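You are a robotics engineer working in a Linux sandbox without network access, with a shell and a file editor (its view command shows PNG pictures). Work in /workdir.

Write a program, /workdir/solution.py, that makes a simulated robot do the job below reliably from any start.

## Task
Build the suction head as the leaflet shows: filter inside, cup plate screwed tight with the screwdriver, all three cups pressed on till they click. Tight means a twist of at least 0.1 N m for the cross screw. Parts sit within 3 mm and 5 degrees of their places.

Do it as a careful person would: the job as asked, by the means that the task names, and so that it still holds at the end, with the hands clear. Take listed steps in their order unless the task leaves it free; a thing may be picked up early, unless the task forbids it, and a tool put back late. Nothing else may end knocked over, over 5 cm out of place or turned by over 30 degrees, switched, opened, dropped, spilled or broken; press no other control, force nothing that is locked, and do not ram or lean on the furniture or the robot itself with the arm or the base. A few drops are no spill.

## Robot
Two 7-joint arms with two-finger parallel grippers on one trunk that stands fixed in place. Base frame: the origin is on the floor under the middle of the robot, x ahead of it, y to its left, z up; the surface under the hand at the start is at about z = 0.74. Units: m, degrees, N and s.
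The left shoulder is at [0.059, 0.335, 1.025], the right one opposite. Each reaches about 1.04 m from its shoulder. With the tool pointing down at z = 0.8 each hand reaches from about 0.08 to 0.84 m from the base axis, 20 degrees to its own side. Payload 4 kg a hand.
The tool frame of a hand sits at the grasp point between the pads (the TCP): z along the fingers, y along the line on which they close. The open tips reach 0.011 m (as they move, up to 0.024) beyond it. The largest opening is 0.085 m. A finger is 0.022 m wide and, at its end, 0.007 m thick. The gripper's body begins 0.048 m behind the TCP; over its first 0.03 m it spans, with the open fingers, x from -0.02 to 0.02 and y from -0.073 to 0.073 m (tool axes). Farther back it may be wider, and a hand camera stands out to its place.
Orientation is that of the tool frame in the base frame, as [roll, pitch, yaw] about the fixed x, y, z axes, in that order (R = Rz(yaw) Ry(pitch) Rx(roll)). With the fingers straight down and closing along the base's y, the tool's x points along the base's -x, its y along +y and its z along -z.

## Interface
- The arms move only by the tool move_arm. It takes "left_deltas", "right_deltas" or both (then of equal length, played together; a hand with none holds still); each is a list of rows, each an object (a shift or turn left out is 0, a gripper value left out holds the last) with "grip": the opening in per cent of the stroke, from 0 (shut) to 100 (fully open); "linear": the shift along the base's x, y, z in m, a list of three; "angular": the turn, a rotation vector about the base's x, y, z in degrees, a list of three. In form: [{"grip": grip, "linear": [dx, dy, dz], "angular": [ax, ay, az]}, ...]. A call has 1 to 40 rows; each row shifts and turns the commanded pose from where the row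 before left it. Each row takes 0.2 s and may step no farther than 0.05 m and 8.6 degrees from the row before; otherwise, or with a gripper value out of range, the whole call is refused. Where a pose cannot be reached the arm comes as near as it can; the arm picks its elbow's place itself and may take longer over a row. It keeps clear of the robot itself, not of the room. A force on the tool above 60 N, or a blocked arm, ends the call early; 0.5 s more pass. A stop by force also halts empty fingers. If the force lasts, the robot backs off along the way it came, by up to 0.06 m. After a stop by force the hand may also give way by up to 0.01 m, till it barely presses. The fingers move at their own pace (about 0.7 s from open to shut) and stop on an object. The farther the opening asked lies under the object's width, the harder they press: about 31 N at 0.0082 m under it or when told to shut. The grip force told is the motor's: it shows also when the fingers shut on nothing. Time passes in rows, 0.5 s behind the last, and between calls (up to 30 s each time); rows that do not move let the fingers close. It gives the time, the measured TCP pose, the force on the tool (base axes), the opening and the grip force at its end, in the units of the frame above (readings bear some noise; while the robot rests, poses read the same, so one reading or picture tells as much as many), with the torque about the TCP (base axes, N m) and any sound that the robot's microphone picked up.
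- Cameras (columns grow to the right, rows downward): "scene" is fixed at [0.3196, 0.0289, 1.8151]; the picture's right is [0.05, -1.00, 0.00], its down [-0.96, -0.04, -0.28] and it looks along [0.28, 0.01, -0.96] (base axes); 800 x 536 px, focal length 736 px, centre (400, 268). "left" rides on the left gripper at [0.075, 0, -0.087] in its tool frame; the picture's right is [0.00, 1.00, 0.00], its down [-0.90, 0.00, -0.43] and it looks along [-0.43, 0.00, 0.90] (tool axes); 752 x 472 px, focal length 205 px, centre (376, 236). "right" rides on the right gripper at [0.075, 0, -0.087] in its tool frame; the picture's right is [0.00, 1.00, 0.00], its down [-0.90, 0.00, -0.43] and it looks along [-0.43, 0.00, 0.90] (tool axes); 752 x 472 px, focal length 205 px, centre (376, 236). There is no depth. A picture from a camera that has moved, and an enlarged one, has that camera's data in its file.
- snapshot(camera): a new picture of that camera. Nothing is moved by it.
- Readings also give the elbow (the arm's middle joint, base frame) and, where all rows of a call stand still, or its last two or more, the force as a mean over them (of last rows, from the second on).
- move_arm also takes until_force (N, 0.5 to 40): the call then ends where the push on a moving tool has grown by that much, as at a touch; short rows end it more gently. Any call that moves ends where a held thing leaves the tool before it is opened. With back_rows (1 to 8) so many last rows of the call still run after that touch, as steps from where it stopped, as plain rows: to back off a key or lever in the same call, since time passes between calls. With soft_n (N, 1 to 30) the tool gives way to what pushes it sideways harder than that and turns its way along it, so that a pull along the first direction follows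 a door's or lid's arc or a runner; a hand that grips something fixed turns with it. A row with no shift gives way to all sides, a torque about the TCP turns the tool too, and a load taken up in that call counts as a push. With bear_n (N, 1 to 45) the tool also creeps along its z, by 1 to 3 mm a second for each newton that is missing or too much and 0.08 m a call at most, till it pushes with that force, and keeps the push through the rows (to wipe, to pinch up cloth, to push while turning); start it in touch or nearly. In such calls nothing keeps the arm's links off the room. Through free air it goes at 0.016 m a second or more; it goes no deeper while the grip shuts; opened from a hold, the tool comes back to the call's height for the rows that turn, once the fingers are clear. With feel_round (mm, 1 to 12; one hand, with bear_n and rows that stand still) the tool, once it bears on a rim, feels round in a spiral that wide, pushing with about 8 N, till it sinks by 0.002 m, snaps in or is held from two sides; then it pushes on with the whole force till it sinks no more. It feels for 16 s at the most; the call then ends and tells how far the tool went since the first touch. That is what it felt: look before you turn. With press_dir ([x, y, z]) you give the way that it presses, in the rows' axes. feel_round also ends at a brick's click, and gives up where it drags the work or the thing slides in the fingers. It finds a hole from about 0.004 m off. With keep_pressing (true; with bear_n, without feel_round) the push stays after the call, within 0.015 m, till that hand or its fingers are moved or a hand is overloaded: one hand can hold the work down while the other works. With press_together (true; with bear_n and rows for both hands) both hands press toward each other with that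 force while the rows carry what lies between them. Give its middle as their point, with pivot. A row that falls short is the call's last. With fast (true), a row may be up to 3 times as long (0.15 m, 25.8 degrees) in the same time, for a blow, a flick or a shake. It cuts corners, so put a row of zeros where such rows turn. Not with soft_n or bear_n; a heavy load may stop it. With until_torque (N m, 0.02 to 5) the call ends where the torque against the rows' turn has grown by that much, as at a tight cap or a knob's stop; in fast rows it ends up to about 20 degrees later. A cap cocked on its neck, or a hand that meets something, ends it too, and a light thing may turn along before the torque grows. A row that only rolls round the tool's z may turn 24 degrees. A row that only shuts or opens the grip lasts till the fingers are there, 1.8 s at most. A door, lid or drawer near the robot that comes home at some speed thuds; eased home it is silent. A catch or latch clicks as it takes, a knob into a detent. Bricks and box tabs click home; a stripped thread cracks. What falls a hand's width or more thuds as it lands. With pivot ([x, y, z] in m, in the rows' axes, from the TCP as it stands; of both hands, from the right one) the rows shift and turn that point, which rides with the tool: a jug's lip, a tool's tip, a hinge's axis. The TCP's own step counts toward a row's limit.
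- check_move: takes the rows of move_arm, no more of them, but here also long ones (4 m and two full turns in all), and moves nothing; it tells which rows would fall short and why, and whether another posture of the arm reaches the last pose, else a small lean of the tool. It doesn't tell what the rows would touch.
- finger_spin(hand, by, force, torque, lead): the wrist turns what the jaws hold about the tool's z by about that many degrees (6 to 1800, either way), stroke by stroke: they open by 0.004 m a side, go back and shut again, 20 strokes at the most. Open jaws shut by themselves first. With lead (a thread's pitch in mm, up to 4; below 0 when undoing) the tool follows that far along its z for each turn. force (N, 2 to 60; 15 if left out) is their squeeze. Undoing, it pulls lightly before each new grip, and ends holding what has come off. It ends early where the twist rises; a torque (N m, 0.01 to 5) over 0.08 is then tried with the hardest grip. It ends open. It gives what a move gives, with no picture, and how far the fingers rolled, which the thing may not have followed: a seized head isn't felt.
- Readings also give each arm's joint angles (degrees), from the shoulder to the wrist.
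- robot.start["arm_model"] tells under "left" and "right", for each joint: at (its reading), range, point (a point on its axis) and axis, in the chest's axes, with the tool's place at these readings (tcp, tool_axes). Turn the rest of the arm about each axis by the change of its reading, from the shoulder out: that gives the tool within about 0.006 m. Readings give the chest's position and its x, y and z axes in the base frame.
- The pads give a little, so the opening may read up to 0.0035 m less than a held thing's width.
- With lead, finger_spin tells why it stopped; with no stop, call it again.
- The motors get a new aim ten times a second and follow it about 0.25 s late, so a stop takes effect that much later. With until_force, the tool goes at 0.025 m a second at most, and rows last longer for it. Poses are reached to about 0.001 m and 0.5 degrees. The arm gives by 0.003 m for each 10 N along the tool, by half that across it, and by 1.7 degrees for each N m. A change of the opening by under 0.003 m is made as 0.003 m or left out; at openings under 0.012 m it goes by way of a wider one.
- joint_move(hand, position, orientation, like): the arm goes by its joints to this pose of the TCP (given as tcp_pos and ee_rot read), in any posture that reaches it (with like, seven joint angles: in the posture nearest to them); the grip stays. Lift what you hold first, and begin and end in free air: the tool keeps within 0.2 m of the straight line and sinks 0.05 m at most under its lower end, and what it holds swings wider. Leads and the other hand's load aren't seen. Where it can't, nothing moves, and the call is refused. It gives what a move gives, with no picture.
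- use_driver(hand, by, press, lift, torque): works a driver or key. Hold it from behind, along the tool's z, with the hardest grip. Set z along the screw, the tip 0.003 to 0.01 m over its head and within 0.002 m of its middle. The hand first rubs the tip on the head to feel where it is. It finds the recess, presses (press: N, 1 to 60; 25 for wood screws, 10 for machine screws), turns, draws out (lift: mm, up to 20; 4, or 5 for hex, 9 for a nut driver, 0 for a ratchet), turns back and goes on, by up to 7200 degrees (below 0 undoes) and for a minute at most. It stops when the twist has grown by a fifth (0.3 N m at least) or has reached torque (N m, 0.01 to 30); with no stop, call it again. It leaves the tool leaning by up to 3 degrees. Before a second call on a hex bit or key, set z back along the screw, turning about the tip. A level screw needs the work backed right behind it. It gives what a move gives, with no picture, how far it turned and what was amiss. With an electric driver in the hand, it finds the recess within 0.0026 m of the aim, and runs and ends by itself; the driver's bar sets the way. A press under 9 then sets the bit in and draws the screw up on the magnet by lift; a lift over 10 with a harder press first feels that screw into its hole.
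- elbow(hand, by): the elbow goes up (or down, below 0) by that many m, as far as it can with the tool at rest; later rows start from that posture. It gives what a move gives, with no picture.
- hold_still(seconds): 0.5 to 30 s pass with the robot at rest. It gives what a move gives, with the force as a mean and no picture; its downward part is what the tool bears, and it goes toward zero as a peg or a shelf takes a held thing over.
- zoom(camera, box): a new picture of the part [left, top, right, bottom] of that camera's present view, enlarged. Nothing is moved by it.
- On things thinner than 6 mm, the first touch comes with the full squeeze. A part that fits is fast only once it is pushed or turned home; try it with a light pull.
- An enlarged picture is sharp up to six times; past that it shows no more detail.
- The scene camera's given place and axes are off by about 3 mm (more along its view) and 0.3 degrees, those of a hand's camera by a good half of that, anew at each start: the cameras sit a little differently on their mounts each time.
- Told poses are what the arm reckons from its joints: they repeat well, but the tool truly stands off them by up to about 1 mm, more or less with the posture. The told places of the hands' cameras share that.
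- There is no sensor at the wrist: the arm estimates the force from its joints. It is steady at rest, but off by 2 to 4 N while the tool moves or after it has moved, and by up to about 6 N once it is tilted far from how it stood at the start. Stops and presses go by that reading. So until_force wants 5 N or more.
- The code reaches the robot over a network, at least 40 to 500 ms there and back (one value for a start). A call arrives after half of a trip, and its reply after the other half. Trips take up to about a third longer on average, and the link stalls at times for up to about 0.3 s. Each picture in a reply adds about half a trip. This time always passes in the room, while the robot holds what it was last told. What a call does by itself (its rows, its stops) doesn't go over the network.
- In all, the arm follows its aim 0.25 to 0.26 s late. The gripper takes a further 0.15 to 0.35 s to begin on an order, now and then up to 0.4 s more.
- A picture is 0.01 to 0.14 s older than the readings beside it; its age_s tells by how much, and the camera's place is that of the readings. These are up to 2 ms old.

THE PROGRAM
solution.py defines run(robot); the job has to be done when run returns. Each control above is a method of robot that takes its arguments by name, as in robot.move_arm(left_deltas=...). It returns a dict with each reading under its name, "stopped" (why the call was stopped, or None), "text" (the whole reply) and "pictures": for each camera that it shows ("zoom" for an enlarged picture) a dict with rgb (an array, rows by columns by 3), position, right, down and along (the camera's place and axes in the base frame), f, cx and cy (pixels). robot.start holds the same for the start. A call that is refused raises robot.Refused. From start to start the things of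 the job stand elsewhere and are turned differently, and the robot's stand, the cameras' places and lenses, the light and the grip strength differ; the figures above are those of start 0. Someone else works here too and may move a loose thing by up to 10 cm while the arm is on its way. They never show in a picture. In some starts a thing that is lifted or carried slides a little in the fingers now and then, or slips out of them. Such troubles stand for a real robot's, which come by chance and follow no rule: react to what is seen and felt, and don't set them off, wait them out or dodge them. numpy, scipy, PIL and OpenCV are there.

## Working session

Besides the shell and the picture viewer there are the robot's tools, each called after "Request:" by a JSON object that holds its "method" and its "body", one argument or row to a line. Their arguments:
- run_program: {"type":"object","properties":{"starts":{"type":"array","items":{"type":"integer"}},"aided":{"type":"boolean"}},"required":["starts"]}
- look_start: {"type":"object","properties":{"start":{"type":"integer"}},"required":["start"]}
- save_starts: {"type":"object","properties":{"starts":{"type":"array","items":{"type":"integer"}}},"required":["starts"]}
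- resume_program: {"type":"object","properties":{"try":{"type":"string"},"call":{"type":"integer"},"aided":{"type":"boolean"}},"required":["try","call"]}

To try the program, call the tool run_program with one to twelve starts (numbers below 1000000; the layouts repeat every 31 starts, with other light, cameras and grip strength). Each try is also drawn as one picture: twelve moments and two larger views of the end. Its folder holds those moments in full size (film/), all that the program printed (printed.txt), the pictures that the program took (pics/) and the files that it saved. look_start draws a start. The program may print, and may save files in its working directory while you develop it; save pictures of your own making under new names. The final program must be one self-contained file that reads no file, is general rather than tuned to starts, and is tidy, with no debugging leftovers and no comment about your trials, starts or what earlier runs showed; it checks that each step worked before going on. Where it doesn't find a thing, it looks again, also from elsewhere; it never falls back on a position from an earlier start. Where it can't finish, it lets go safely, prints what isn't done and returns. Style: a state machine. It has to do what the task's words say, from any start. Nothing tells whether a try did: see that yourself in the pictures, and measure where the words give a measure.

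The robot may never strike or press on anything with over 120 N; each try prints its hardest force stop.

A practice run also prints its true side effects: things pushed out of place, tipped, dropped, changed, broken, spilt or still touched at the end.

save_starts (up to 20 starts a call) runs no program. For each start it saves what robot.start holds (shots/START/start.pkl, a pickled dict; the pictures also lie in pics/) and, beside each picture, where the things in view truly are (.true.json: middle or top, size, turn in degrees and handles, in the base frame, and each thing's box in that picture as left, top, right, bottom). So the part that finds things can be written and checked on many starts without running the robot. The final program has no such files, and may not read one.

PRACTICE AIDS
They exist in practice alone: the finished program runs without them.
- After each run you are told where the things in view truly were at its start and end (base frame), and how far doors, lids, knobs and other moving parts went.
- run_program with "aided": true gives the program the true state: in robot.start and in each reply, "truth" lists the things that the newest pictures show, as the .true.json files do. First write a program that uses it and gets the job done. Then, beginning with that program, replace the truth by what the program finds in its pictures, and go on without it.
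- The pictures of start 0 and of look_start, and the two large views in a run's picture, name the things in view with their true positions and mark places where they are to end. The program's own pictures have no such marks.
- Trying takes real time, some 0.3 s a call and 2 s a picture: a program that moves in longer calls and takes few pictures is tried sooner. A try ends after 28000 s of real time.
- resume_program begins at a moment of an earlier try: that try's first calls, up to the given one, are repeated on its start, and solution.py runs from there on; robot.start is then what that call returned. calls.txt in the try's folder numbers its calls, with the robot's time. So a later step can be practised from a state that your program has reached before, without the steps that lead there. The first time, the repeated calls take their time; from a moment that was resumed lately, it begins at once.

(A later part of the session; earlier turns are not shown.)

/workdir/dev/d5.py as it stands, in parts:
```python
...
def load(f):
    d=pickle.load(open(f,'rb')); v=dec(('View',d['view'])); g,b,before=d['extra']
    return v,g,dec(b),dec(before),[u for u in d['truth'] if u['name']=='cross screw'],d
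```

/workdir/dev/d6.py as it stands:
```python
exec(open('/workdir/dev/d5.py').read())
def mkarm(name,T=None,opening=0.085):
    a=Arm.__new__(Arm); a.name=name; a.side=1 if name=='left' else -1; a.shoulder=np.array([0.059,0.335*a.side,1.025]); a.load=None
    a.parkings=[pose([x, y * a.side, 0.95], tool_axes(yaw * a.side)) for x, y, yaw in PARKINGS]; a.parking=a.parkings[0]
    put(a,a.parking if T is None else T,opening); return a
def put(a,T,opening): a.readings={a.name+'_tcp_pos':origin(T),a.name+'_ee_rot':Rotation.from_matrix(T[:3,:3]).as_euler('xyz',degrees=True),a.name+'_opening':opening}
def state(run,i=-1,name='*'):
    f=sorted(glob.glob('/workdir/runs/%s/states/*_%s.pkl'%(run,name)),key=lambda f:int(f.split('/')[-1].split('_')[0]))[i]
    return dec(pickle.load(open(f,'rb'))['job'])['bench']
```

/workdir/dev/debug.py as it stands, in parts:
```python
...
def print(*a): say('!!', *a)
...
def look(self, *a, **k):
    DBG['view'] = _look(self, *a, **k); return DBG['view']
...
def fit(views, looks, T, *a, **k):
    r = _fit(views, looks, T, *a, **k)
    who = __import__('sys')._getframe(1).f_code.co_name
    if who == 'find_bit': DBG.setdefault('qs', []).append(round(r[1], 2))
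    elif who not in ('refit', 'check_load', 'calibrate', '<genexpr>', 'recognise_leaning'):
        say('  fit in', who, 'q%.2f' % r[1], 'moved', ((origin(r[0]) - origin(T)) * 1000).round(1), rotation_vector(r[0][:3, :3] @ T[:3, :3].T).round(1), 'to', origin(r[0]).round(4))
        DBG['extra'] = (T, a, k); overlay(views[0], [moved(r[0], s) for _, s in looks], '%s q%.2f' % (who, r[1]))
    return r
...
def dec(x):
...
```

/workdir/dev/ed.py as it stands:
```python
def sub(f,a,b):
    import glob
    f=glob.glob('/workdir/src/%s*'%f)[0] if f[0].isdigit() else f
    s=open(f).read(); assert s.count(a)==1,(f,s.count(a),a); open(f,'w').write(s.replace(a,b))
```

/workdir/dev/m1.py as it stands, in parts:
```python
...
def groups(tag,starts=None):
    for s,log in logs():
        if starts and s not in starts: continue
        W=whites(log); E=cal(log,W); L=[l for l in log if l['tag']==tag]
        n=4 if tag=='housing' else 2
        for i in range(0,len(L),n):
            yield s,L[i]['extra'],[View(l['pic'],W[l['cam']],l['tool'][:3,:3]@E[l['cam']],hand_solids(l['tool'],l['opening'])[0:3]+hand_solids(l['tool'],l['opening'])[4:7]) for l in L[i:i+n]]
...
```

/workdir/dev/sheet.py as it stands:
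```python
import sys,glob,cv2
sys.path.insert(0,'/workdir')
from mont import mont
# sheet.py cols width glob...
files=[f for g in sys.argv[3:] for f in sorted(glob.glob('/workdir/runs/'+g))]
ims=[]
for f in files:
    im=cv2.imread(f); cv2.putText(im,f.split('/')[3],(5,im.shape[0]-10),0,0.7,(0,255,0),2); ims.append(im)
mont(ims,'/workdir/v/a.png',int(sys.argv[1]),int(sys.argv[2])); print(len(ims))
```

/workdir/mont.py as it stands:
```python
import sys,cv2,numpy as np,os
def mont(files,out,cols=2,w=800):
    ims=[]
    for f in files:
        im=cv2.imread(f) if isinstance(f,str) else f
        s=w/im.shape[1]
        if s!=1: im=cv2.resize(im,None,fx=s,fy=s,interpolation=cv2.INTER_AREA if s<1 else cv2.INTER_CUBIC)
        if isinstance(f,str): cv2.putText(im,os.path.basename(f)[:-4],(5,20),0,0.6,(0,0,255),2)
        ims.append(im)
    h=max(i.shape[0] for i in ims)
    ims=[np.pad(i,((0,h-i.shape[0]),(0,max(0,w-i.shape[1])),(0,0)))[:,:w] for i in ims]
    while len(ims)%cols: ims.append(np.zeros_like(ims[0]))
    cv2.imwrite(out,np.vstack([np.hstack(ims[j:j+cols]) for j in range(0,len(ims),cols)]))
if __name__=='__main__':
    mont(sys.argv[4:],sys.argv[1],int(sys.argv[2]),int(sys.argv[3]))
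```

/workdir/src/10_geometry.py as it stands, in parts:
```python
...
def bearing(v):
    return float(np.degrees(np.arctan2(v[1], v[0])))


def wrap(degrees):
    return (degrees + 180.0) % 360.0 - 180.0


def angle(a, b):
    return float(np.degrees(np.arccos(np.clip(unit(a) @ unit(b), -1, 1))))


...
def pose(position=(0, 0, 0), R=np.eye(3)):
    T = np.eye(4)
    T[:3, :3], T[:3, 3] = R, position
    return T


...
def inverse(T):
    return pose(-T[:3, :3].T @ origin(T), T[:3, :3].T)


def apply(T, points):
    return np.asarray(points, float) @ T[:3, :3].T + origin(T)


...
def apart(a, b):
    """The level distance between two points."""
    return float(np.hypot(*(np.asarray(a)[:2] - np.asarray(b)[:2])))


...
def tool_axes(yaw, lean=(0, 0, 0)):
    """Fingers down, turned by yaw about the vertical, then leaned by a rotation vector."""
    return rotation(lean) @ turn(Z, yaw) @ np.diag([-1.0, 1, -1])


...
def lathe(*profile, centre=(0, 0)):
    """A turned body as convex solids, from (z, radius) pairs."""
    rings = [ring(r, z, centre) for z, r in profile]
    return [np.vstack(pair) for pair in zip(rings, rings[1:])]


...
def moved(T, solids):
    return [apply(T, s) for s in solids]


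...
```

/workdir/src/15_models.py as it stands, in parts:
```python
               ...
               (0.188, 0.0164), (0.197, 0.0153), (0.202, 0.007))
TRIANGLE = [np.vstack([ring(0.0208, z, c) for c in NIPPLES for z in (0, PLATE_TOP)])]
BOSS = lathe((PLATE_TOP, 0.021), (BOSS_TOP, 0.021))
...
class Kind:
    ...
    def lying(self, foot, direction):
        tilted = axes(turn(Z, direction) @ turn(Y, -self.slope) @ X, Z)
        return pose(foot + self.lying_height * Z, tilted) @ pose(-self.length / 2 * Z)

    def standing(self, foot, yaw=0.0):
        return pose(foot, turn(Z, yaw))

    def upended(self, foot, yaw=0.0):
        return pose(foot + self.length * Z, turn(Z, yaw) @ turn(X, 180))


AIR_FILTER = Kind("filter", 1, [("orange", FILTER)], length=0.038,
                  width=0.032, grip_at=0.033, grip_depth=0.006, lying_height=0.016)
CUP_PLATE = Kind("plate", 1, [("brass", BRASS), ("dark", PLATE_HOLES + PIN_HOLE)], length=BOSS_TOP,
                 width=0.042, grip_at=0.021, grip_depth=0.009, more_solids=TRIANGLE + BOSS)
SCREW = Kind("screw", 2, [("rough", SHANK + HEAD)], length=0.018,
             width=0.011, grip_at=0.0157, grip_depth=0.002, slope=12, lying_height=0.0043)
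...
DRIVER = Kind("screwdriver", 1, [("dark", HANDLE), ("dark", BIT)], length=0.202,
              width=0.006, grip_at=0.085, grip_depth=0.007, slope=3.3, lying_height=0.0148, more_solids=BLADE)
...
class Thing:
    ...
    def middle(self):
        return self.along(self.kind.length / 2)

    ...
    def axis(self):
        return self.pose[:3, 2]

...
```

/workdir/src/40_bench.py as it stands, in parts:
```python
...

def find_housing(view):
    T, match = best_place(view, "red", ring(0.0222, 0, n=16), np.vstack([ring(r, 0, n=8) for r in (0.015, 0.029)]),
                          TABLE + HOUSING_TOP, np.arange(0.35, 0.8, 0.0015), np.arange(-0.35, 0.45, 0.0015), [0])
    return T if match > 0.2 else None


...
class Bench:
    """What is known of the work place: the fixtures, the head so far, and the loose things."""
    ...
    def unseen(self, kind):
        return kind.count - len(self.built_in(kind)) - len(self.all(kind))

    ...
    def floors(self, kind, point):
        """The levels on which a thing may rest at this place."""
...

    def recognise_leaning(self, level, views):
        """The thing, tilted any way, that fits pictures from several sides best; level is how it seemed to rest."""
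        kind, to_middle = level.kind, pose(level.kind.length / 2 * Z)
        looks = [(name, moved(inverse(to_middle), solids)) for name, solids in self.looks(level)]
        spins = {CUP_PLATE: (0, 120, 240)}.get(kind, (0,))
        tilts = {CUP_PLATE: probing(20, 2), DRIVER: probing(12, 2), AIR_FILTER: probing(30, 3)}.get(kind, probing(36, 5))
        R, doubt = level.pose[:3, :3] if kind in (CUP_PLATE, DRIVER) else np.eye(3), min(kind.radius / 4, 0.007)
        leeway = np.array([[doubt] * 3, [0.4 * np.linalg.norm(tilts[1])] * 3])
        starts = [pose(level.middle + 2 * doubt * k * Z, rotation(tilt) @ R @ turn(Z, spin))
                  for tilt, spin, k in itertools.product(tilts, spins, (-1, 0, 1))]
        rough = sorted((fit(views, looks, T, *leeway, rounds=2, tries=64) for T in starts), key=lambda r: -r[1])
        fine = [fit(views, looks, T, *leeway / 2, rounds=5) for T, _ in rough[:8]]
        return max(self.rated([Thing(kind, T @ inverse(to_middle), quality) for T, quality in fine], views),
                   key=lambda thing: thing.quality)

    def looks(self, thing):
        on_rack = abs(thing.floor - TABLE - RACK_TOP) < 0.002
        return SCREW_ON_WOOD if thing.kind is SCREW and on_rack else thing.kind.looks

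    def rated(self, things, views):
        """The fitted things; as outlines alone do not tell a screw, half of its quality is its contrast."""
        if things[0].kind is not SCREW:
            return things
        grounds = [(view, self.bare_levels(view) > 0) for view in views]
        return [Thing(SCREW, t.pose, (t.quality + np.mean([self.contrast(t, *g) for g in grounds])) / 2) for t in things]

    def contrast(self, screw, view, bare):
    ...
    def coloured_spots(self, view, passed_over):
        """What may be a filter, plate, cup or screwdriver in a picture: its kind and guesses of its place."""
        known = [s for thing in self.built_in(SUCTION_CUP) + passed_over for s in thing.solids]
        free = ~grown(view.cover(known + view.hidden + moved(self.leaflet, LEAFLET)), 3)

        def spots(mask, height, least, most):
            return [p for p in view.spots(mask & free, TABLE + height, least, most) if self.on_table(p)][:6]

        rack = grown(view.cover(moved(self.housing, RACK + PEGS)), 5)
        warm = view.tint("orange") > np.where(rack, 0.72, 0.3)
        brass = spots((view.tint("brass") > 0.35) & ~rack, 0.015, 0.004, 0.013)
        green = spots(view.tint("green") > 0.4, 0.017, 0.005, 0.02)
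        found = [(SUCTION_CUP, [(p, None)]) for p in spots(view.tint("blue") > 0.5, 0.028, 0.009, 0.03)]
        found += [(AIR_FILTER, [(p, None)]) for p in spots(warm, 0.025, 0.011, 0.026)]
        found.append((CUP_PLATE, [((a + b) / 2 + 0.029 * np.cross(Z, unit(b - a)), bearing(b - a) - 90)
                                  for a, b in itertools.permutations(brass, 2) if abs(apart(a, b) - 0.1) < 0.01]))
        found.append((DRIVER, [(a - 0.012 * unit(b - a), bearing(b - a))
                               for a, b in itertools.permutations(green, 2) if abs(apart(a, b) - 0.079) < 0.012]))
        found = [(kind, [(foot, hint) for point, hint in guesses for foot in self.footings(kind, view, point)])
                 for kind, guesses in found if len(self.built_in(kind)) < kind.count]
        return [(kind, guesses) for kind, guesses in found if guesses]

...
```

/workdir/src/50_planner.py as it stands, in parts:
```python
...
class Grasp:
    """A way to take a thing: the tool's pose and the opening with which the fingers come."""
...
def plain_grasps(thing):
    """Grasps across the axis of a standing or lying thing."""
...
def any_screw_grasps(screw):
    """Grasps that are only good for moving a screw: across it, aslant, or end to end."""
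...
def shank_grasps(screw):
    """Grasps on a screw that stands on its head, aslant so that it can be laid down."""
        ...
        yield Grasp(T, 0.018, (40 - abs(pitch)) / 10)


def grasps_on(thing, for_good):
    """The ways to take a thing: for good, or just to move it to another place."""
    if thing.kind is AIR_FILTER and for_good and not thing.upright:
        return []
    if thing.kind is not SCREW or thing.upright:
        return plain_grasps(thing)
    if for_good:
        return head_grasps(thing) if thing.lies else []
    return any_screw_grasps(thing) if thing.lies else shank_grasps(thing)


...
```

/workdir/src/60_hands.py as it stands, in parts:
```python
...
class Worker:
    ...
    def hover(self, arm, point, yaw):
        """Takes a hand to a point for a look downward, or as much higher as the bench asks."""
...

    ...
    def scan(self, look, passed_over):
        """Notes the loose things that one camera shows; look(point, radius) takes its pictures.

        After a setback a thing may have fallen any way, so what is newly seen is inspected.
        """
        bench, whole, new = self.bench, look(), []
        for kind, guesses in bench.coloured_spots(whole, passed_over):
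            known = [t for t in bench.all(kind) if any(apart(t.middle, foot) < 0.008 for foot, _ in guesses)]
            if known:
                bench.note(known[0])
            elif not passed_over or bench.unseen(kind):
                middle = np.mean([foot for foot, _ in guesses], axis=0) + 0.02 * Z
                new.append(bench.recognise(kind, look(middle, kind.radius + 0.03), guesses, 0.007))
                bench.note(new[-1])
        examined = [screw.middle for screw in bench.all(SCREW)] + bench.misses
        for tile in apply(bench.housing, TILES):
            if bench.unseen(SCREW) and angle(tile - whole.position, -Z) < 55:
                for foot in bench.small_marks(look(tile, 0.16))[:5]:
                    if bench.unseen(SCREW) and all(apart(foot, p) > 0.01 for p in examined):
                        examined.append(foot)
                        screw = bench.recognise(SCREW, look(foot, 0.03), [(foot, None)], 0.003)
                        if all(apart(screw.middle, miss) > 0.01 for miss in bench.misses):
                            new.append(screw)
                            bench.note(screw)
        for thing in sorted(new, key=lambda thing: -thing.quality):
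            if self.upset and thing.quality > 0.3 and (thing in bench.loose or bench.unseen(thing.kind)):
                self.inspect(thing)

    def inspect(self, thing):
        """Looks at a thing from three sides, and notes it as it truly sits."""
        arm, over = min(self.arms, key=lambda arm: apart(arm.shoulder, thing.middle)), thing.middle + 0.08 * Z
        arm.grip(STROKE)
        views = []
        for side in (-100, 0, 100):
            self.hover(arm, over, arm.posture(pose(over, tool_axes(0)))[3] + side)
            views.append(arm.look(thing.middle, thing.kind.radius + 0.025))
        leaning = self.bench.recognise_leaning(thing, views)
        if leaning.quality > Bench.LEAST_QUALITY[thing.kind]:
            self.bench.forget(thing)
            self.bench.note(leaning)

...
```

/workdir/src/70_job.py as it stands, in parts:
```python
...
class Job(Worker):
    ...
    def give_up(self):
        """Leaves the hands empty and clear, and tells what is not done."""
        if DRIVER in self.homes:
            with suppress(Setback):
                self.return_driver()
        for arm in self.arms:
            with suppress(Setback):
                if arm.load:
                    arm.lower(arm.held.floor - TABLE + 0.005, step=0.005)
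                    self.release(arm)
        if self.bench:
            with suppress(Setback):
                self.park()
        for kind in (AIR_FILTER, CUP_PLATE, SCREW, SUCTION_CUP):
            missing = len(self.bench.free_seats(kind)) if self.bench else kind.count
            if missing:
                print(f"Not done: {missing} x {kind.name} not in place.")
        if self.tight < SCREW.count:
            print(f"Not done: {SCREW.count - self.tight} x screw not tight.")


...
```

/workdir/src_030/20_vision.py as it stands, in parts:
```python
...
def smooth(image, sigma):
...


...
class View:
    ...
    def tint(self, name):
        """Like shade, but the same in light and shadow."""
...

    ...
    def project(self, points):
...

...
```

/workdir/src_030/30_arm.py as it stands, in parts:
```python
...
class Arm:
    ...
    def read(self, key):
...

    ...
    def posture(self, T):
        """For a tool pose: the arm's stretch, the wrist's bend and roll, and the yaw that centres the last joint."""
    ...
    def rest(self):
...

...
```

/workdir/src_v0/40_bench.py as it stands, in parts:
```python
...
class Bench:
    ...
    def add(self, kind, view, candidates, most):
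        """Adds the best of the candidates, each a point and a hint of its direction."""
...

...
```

View /workdir/v/a.png

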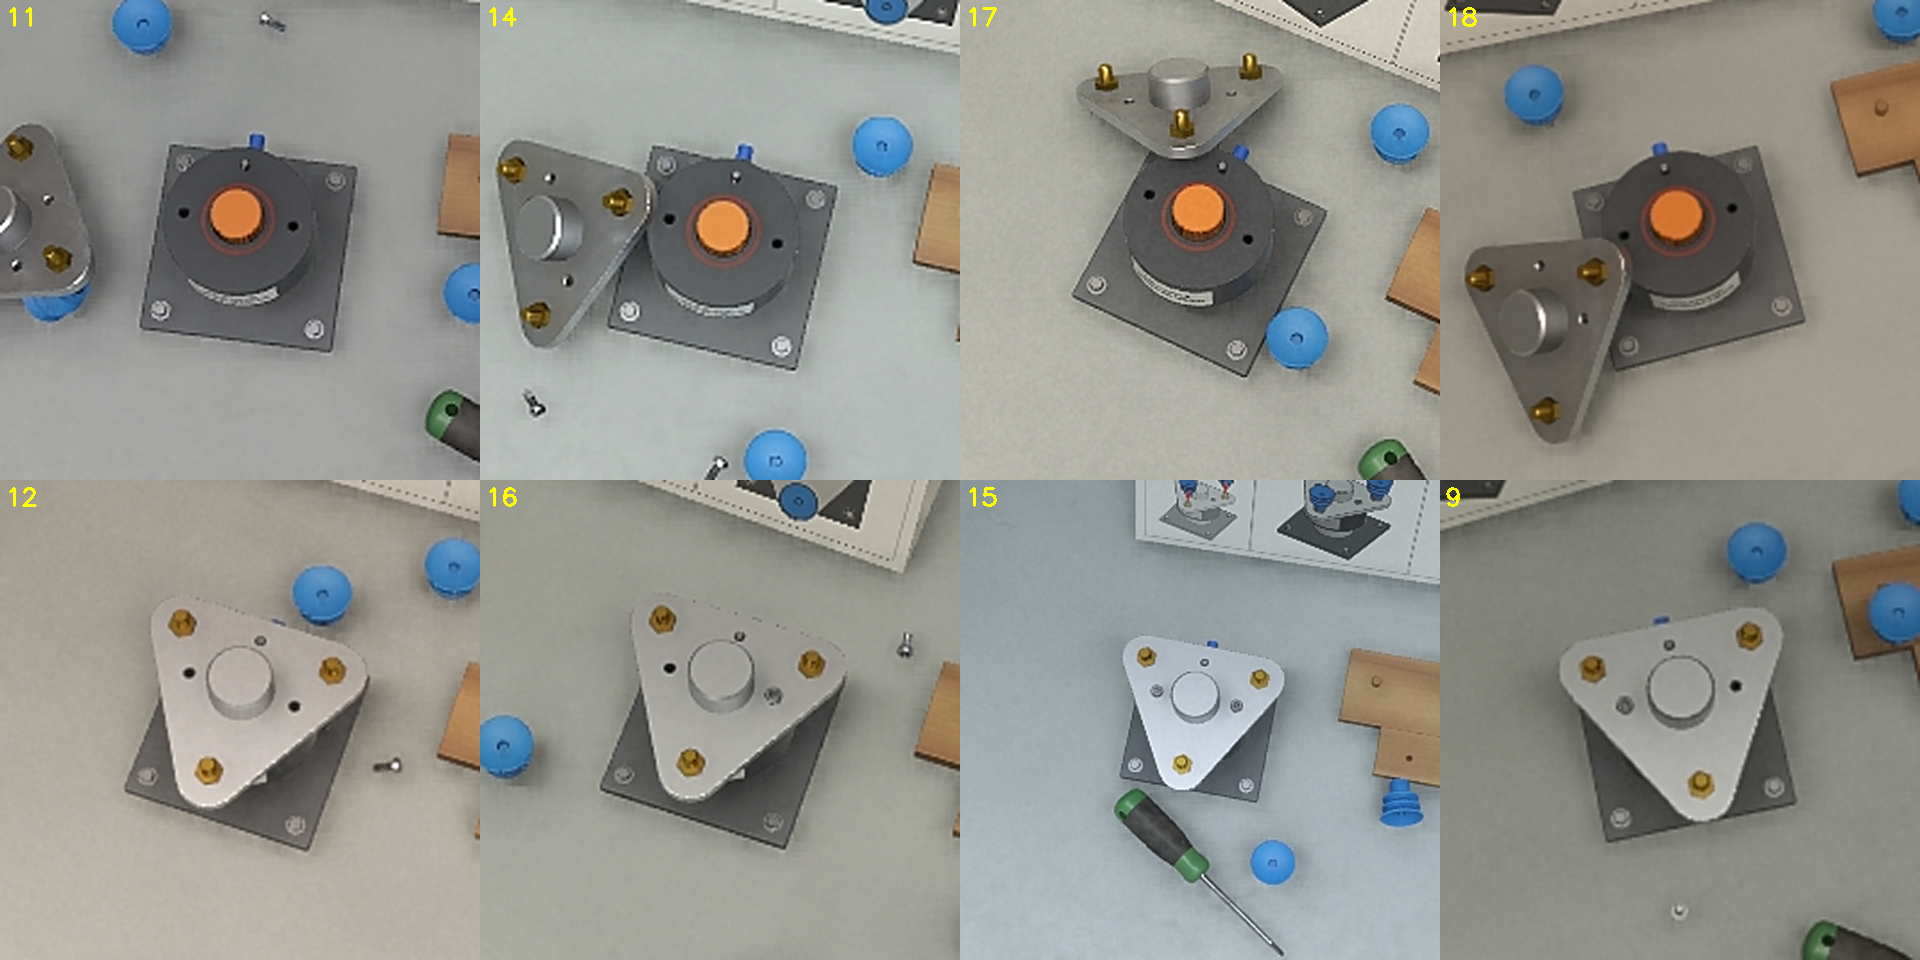

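```bash
cd /workdir && cat > /tmp/e4.py <<'P'
exec(open('/workdir/dev/ed.py').read())
s=open('/workdir/src/40_bench.py').read()
a=s.index('    def recognise_leaning'); b=s.index('    def looks(self')
s=s[:a]+'''    def recognise_leaning(self, level, views):
        """The thing, tilted any way, that fits pictures from several sides best; level is how it seemed to rest."""
        kind, to_middle = level.kind, pose(level.kind.length / 2 * Z)
        looks = [(name, moved(inverse(to_middle), solids)) for name, solids in self.looks(level)]
        name, solids = ("green", moved(inverse(to_middle), GREEN_ENDS)) if kind is DRIVER else looks[0]
        marks, doubt = np.array([solid.mean(axis=0) for solid in solids]), min(kind.radius / 4, 0.007)
        starts = likely_poses(views, name, marks, level.middle, min(kind.radius, 0.07), doubt)
        leeway = np.array([[doubt] * 3, [min(15, np.degrees(doubt / kind.radius) * 1.5)] * 3])
        rough = sorted((fit(views, looks, T, *leeway, rounds=2, tries=64) for T in starts), key=lambda r: -r[1])
        fine = [fit(views, looks, T, *leeway / 2, rounds=5) for T, _ in rough[:8]]
        return self.settled(max(self.rated([Thing(kind, T @ inverse(to_middle), quality) for T, quality in fine], views),
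                                key=lambda thing: thing.quality))

    def settled(self, thing):
        """A freely fitted thing as it must rest: thin ones seem to float, and a filter's two ends are alike."""
        kind, ends = thing.kind, np.outer([0, thing.kind.length], Z)
        if kind is AIR_FILTER and thing.axis[2] < 0:
            return Thing(kind, thing.pose @ kind.upended(np.zeros(3)), thing.quality)
        for floor in self.floors(kind, thing.middle) if kind in (SCREW, DRIVER) else []:
            foot = np.append(thing.middle[:2], floor)
            for T in (kind.lying(foot, bearing(thing.axis)), kind.standing(foot), kind.upended(foot)):
                if angle(T[:3, 2], thing.axis) < 14 and np.abs(apply(T, ends) - apply(thing.pose, ends)).max() < 0.007:
                    return Thing(kind, T, thing.quality)
        return thing

'''+s[b:]
open('/workdir/src/40_bench.py','w').write(s)
sub('40', '''def find_housing(view):''', '''def likely_poses(views, tint, marks, around, reach, doubt):
    """Of many random poses near a point, those at which the marks show this tint most in all the pictures."""
    count = int(6e7 * reach ** 2)
    R = Rotation.random(count, 0).as_matrix().astype(np.float32)
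    places = around + np.random.default_rng(0).uniform(-reach, reach, (count, 3))
    points, votes = marks @ R.transpose(0, 2, 1) + places[:, None], 0
    for view in views:
        image, scale = np.clip(view.tint(tint), 0, 1), view.scale(around)
        image = smooth(image, 0.6 * doubt * scale) - smooth(image, 2.5 * doubt * scale)
        pixels = np.clip(view.project(points), 0, view.size - 1).astype(int)
        votes = votes + image[pixels[..., 1], pixels[..., 0]].mean(axis=1)
    return [pose(places[i], R[i]) for i in np.argsort(-votes)[:200]]


def find_housing(view):''')
sub('15', '''TRIANGLE = [''', '''GREEN_ENDS = lathe((0.105, 0.012), (0.121, 0.012)) + lathe((0.185, 0.016), (0.199, 0.014))
TRIANGLE = [''')
sub('40', 'if abs(apart(a, b) - 0.1) < 0.01]))', 'if 0.07 < apart(a, b) < 0.12]))')
sub('60', '''            if self.upset and thing.quality > 0.3 and (thing in bench.loose or bench.unseen(thing.kind)):
''', '''            likely = thing.quality > (0.36 if thing.kind is SCREW else 0.0)
            if self.upset and likely and (thing in bench.loose or bench.unseen(thing.kind)):
''')
sub('60', '''            self.hover(arm, over, arm.posture(pose(over, tool_axes(0)))[3] + side)
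            views.append(arm.look(thing.middle, thing.kind.radius + 0.025))
        leaning = self.bench.recognise_leaning(thing, views)
        if leaning.quality > Bench.LEAST_QUALITY[thing.kind]:
''', '''            with suppress(Setback):
                self.hover(arm, over, arm.posture(pose(over, tool_axes(0)))[3] + side)
                views.append(arm.look(thing.middle, 1.4 * thing.kind.radius + 0.018))
        leaning = self.bench.recognise_leaning(thing, views) if len(views) > 1 else thing
        if leaning.quality > Bench.LEAST_QUALITY[thing.kind]:
''')
sub('50', '''    return any_screw_grasps(thing) if thing.lies else shank_grasps(thing)
''', '''    if not thing.lies:
        return shank_grasps(thing)
    return [*any_screw_grasps(thing), *(Grasp(g.pose, g.opening, g.cost + 12) for g in plain_grasps(thing))]
''')
P
python3 /tmp/e4.py; cat > dev/d7.py <<'P'
exec(open('/workdir/dev/d6.py').read())
NM={'filter':'air filter','plate':'cup plate','screw':'cross screw','cup':'suction cup','screwdriver':'cross screwdriver'}
def cases(pat):
    seen=set()
    for d in sorted(glob.glob('/workdir/runs/'+pat)):
        fs=sorted(glob.glob(d+'/dbg/*_lean_*.pkl'),key=lambda f:int(f.split('/')[-1].split('_')[0])); groups=[]
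        for f in fs:
            n=int(f.split('/')[-1].split('_')[0])
            if groups and n==groups[-1][-1][0]+1 and len(groups[-1])<3: groups[-1].append((n,f))
            else: groups.append([(n,f)])
        for g in groups:
            D=pickle.load(open(g[-1][1],'rb')); level,b,old=[dec(x) for x in D['extra']]
            key=(d,level.kind.name,tuple((level.middle*100).round()))
            if key in seen: continue
            seen.add(key)
            yield d.split('/')[-1],g[0][0],level,b,old,[u for u in D['truth'] if u['name']==NM[level.kind.name]],lambda g=g:[dec(('View',pickle.load(open(f,'rb'))['view'])) for _,f in g]
def vs(t,tr):
    m=t.middle if t.kind is not CUP_PLATE else apply(t.pose,[-0.0145,0,0.015])
    s='q%.2f tilt %.0f'%(t.quality,angle(t.axis,Z))
    if not tr: return s
    u=min(tr,key=lambda u:np.linalg.norm(np.array(u['centre'])-m))
    return s+'/%s off %s'%(u['tilt'],((m-u['centre'])*1000).round(1))+(' yaw %.0f/%.0f'%(wrap(bearing(t.pose[:3,0])-90),u['yaw']) if t.kind is CUP_PLATE else '')
if __name__=='__main__':
    for run,n,level,b,old,tr,views in cases(sys.argv[1]):
        if len(sys.argv)>2 and level.kind.name not in sys.argv[2].split(','): continue
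        if old.quality<0.33 and level.kind is SCREW: continue
        t0=time.time(); t=b.recognise_leaning(level,views())
        print(run,n,t.kind.name,'old',vs(old,tr),'| new',vs(t,tr),'%.0fs'%(time.time()-t0),flush=True)
P
(timeout 500 python3 dev/d7.py '031_start1[5]' > /tmp/o1 2>&1 &  timeout 500 python3 dev/d7.py '031_start1[2678]' > /tmp/o2 2>&1; wait); cat /tmp/o1 /tmp/o2 | cut -c1-170
```

```text
031_start15 17 filter old q0.62 tilt 1/0 off [ 0.7 -0.2  0.2] | new q0.62 tilt 1/0 off [ 0.7 -0.2  0.2] 9s
031_start15 20 cup old q0.66 tilt 75/76 off [ 0.6 -0.8  0.3] | new q0.67 tilt 75/76 off [ 0.6 -0.9  0.4] 10s
031_start15 35 plate old q0.71 tilt 7/7 off [0.6 0.3 1.1] yaw -57/-57 | new q0.71 tilt 7/7 off [0.6 0.3 1.1] yaw -57/-57 19s
031_start15 44 plate old q0.71 tilt 7/7 off [1.  0.3 1.4] yaw -40/-40 | new q0.71 tilt 6/7 off [1.  0.3 1.4] yaw -40/-40 19s
031_start15 64 screw old q0.50 tilt 84/78 off [ 0.3 -0.3  1.1] | new q0.50 tilt 78/78 off [-0.  -0.1  0.3] 9s
031_start15 76 screw old q0.54 tilt 75/78 off [ 0.3 -0.4  0.3] | new q0.54 tilt 78/78 off [ 0.3 -0.4  0.3] 10s
031_start15 88 screw old q0.51 tilt 75/77 off [1.  0.2 0.5] | new q0.51 tilt 78/77 off [1.1 0.1 0.3] 10s
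031_start15 102 screw old q0.49 tilt 87/78 off [0.5 0.3 0.5] | new q0.48 tilt 78/78 off [0.8 0.9 0.3] 10s
031_start15 120 screw old q0.58 tilt 82/78 off [ 0.3 -0.1  1.8] | new q0.58 tilt 78/78 off [ 0.3 -0.1  0.3] 10s
031_start15 157 screwdriver old q0.49 tilt 86/0 off [ 0.4 -1.2 -2.2] | new q0.49 tilt 87/0 off [ 0.4 -1.2 -0.2] 16s
031_start15 167 screwdriver old q0.43 tilt 87/65 off [ 2.1 -3.5 -2.8] | new q0.43 tilt 87/65 off [ 2.  -3.4 -0.2] 15s
031_start15 226 screwdriver old q0.43 tilt 87/65 off [ 4.5 -1.2 -2.4] | new q0.43 tilt 87/65 off [ 4.5 -1.2 -0.2] 15s
031_start12 20 filter old q0.64 tilt 19/20 off [-0.6  0.3 -0.3] | new q0.64 tilt 19/20 off [-0.6  0.4 -0.3] 9s
031_start12 29 plate old q0.79 tilt 0/0 off [-0.6  0.7  0. ] yaw -56/-56 | new q0.79 tilt 0/0 off [-0.6  0.7 -0.1] yaw -56/-56 18s
031_start12 41 screw old q0.54 tilt 84/78 off [0.5 0.8 4.7] | new q0.54 tilt 78/78 off [0.4 0.8 0.3] 10s
031_start12 48 screw old q0.53 tilt 85/78 off [-0.5  0.1  4.6] | new q0.53 tilt 78/78 off [-0.5  0.1  0.3] 9s
031_start12 113 screw old q0.40 tilt 90/78 off [ 0.1  0.4 -0.1] | new q0.40 tilt 78/78 off [0.1 0.3 0.3] 9s
031_start16 25 filter old q0.63 tilt 1/0 off [-0.9 -0.   1.4] | new q0.63 tilt 1/0 off [-0.9 -0.1  1.5] 8s
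031_start16 36 plate old q0.76 tilt 0/0 off [ 0.  -0.4  2.2] yaw -92/-92 | new q0.56 tilt 178/0 off [ -0.1  -0.4 -10. ] yaw -92/-92 18s
031_start16 52 screw old q0.58 tilt 80/77 off [-0.5 -0.4  3.8] | new q0.58 tilt 78/77 off [-0.5 -0.4  0.3] 10s
031_start16 75 screw old q0.58 tilt 81/78 off [-1.2  0.2  4. ] | new q0.58 tilt 78/78 off [-1.2  0.2  0.3] 10s
031_start16 84 screw old q0.59 tilt 80/78 off [-1.  -0.5  3.9] | new q0.59 tilt 78/78 off [-1.1 -0.5  0.3] 10s
031_start16 93 screw old q0.57 tilt 83/78 off [-0.8  0.3  3.4] | new q0.57 tilt 78/78 off [-0.9  0.3  0.3] 10s
031_start16 102 screw old q0.56 tilt 86/78 off [-1.1 -0.1  2.9] | new q0.56 tilt 78/78 off [-0.9 -0.1  0.3] 10s
031_start16 118 screw old q0.41 tilt 44/44 off [-0.1  0.5  2.3] | new q0.41 tilt 43/44 off [0.  0.4 3.1] 10s
031_start17 25 screw old q0.54 tilt 79/78 off [0.4 0.9 0.7] | new q0.54 tilt 78/78 off [1.  0.5 0.3] 11s
031_start17 30 cup old q0.72 tilt 0/0 off [ 0.2 -0.1 -0.1] | new q0.72 tilt 0/0 off [ 0.2 -0.1 -0.1] 9s
031_start17 40 plate old q0.76 tilt 4/4 off [1.1 0.  0.9] yaw -68/-69 | new q0.76 tilt 4/4 off [1.1 0.  0.9] yaw -68/-69 18s
031_start18 27 plate old q0.79 tilt 5/4 off [ 0.4 -0.6  1.2] yaw -165/-166 | new q0.79 tilt 5/4 off [ 0.4 -0.6  1.1] yaw -165/-166 19s
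```

```bash
cd /workdir && cat > /tmp/e5.py <<'P'
exec(open('/workdir/dev/ed.py').read())
sub('40', '''def likely_poses(views, tint, marks, around, reach, doubt):
    """Of many random poses near a point, those at which the marks show this tint most in all the pictures."""
    count = int(6e7 * reach ** 2)
    R = Rotation.random(count, 0).as_matrix().astype(np.float32)
    places = around + np.random.default_rng(0).uniform(-reach, reach, (count, 3))
''', '''def likely_poses(views, tint, marks, around, reach, doubt, face_up):
    """Of many random poses near a point, those at which the marks show this tint most in all the pictures."""
    R = Rotation.random(int(8e7 * reach ** 2), 0).as_matrix()
    R = R[R[:, 2, 2] > 0] if face_up else R
    places = around + np.random.default_rng(0).uniform(-reach, reach, (len(R), 3))
''')
sub('40', 'min(kind.radius, 0.07), doubt)', 'min(kind.radius, 0.07), doubt, kind in (CUP_PLATE, AIR_FILTER))')
sub('40', '''        """A freely fitted thing as it must rest: thin ones seem to float, and a filter's two ends are alike."""
        kind, ends = thing.kind, np.outer([0, thing.kind.length], Z)
        if kind is AIR_FILTER and thing.axis[2] < 0:
            return Thing(kind, thing.pose @ kind.upended(np.zeros(3)), thing.quality)
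''', '''        """A thin thing's height is hard to measure: one that was fitted as nearly resting level does so."""
        kind, ends = thing.kind, np.outer([0, thing.kind.length], Z)
''')
P
python3 /tmp/e5.py; grep -A14 "^\[1066" runs/031_start15/log.txt | cut -c1-170; grep -E "^(109[0-9]|110[0-4]) " runs/031_start15/moves.txt | cut -c1-200; python3 dev/sheet.py 3 600 '031_start15/dbg/1[67][0-9]_*driver.jpg'
```

```text
[1066 2379s]   !! lean screwdriver q0.43 at [0.5081 0.0095 0.7522] tilt 87 | off [ 2.1 -3.5 -2.8] tilt 65 yaw -127.0 cpu 9
[1073 2404s]   see(hand) screwdriver q0.47 at [0.5097 0.0112 0.7548] tilt 87 | off [ 3.7 -1.8 -0.2] tilt 65 yaw -127.0
[1073 2404s]  grasp screwdriver right [ 0.5008 -0.002   0.7708] yaw -124 lean 0@-180 open 0.022 cost -1.5
[1086 2429s]   closed 0.0059 off [0.2 0.4 0.8] q [9.6, 63.7, -55.3, 82.0, 55.2, 63.9, -18.8]
[1095 2448s]   fit in hand_over q0.62 moved [0.9 0.3 0.6] [ 0.4 -0.6  0.6] to [0.4214 0.0184 0.8834]
[1104 2468s] !! take_driver: the fingers did not close on the screwdriver
[1118 2502s]  put down [ 0.5344 -0.2327  0.8212] yaw -74 lean 0@87
[1119 2502s] STATE take_driver
[1123 2507s]   see(scene) cup q0.74 at [ 0.6094 -0.1525  0.7568] tilt 76 | off [0.4 0.5 0.8] tilt 76 yaw -98.0
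[1124 2507s]   see(scene) screwdriver q0.59 at [ 0.5302 -0.2171  0.7548] tilt 87
[1137 2537s]   !! lean cup q0.63 at [ 0.6096 -0.1539  0.7566] tilt 75 | off [ 0.6 -0.9  0.6] tilt 76 yaw -98.0 cpu 20
[1150 2584s]   !! lean screwdriver q0.44 at [ 0.5314 -0.2207  0.7529] tilt 87 | off [ 4.4 -0.7 -2.1] tilt 65 yaw -77.0 cpu 10
[1155 2607s]   see(hand) screwdriver q0.45 at [ 0.5302 -0.2184  0.7529] tilt 87 | off [ 3.2  1.6 -2.1] tilt 65 yaw -77.0
[1155 2607s]  grasp screwdriver right [ 0.5363 -0.2393  0.7679] yaw 106 lean 20@-74 open 0.022 cost 0.3
[1168 2632s]   closed 0.0059 off [ 0.  -0.1 -0.4] q [-21.6, 54.2, -34.4, 92.7, 11.2, 44.9, -83.3]
1090 move_arm right 22 {} [] [0.4205, -0.0112, 0.8786] [-179.9, -41.8, 90.1] F [0.9, -0.5, -1.5] w 0.0059 42.3 [-27.8, 66.8, -81.7, 116.7, 64.8, 31.4, 10.4] 
1091 move_arm left 1 {} [{'grip': 65.88235294117648}] [0.2799, 0.5505, 0.9499] [-179.8, -0.2, -90.2] F [0.1, 1.0, 1.7] w 0.0559 0.1 [-104.2, 25.1, -78.0, 116.4, 28.1, 61.0, 103.2] 
1093 move_arm left 22 {} [] [0.4202, 0.1052, 0.9701] [135.3, -0.2, -0.1] F [0.4, 1.4, -0.7] w 0.0559 0.1 [-39.4, 32.4, -57.2, 115.4, -27.4, 39.2, 9.7] 
1096 move_arm left 4 {} [] [0.4204, 0.0916, 0.9582] [135.8, -0.6, 0.8] F [1.2, 2.0, 0.0] w 0.0559 0.1 [-36.5, 33.0, -56.7, 117.0, -28.1, 34.6, 9.1] 
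1098 move_arm left 3 {} [] [0.4193, 0.0916, 0.9584] [135.4, -0.8, 0.8] F [0.4, 1.9, 0.1] w 0.0559 0.1 [-37.1, 33.4, -57.2, 117.4, -28.5, 34.1, 9.8] 
1100 move_arm left 3 {} [] [0.4193, 0.0919, 0.9589] [136.0, -1.2, 0.3] F [0.1, 1.6, -0.5] w 0.0559 0.0 [-36.7, 32.8, -56.9, 117.1, -27.9, 34.6, 9.6] 
1101 move_arm left 18 {'until_force': 8} [] [0.4212, 0.0493, 0.9164] [135.6, -1.1, 0.5] F [1.8, 0.5, 0.6] w 0.0559 0.1 [-27.3, 39.5, -54.5, 118.9, -28.7, 22.9, 9.6] 
1102 move_arm left 1 {} [{'grip': 0.0}] [0.4212, 0.0497, 0.9153] [135.6, -0.8, 0.6] F [0.6, 0.9, 0.5] w 0.0365 41.2 [-27.2, 39.6, -54.3, 118.8, -28.6, 23.1, 9.4] 
1103 move_arm left 1 {} [{'grip': 65.88235294117648}] [0.421, 0.0493, 0.9157] [135.6, -0.8, 0.6] F [0.6, 1.2, -0.4] w 0.0564 0.1 [-27.1, 39.5, -54.3, 118.8, -28.7, 23.1, 9.4] 
1104 move_arm left 4 {} [] [0.4197, 0.1052, 0.9737] [135.7, -0.9, 0.7] F [0.7, 1.1, -0.6] w 0.0564 0.1 [-39.9, 30.9, -57.5, 116.0, -28.4, 38.7, 9.9] 
10
```

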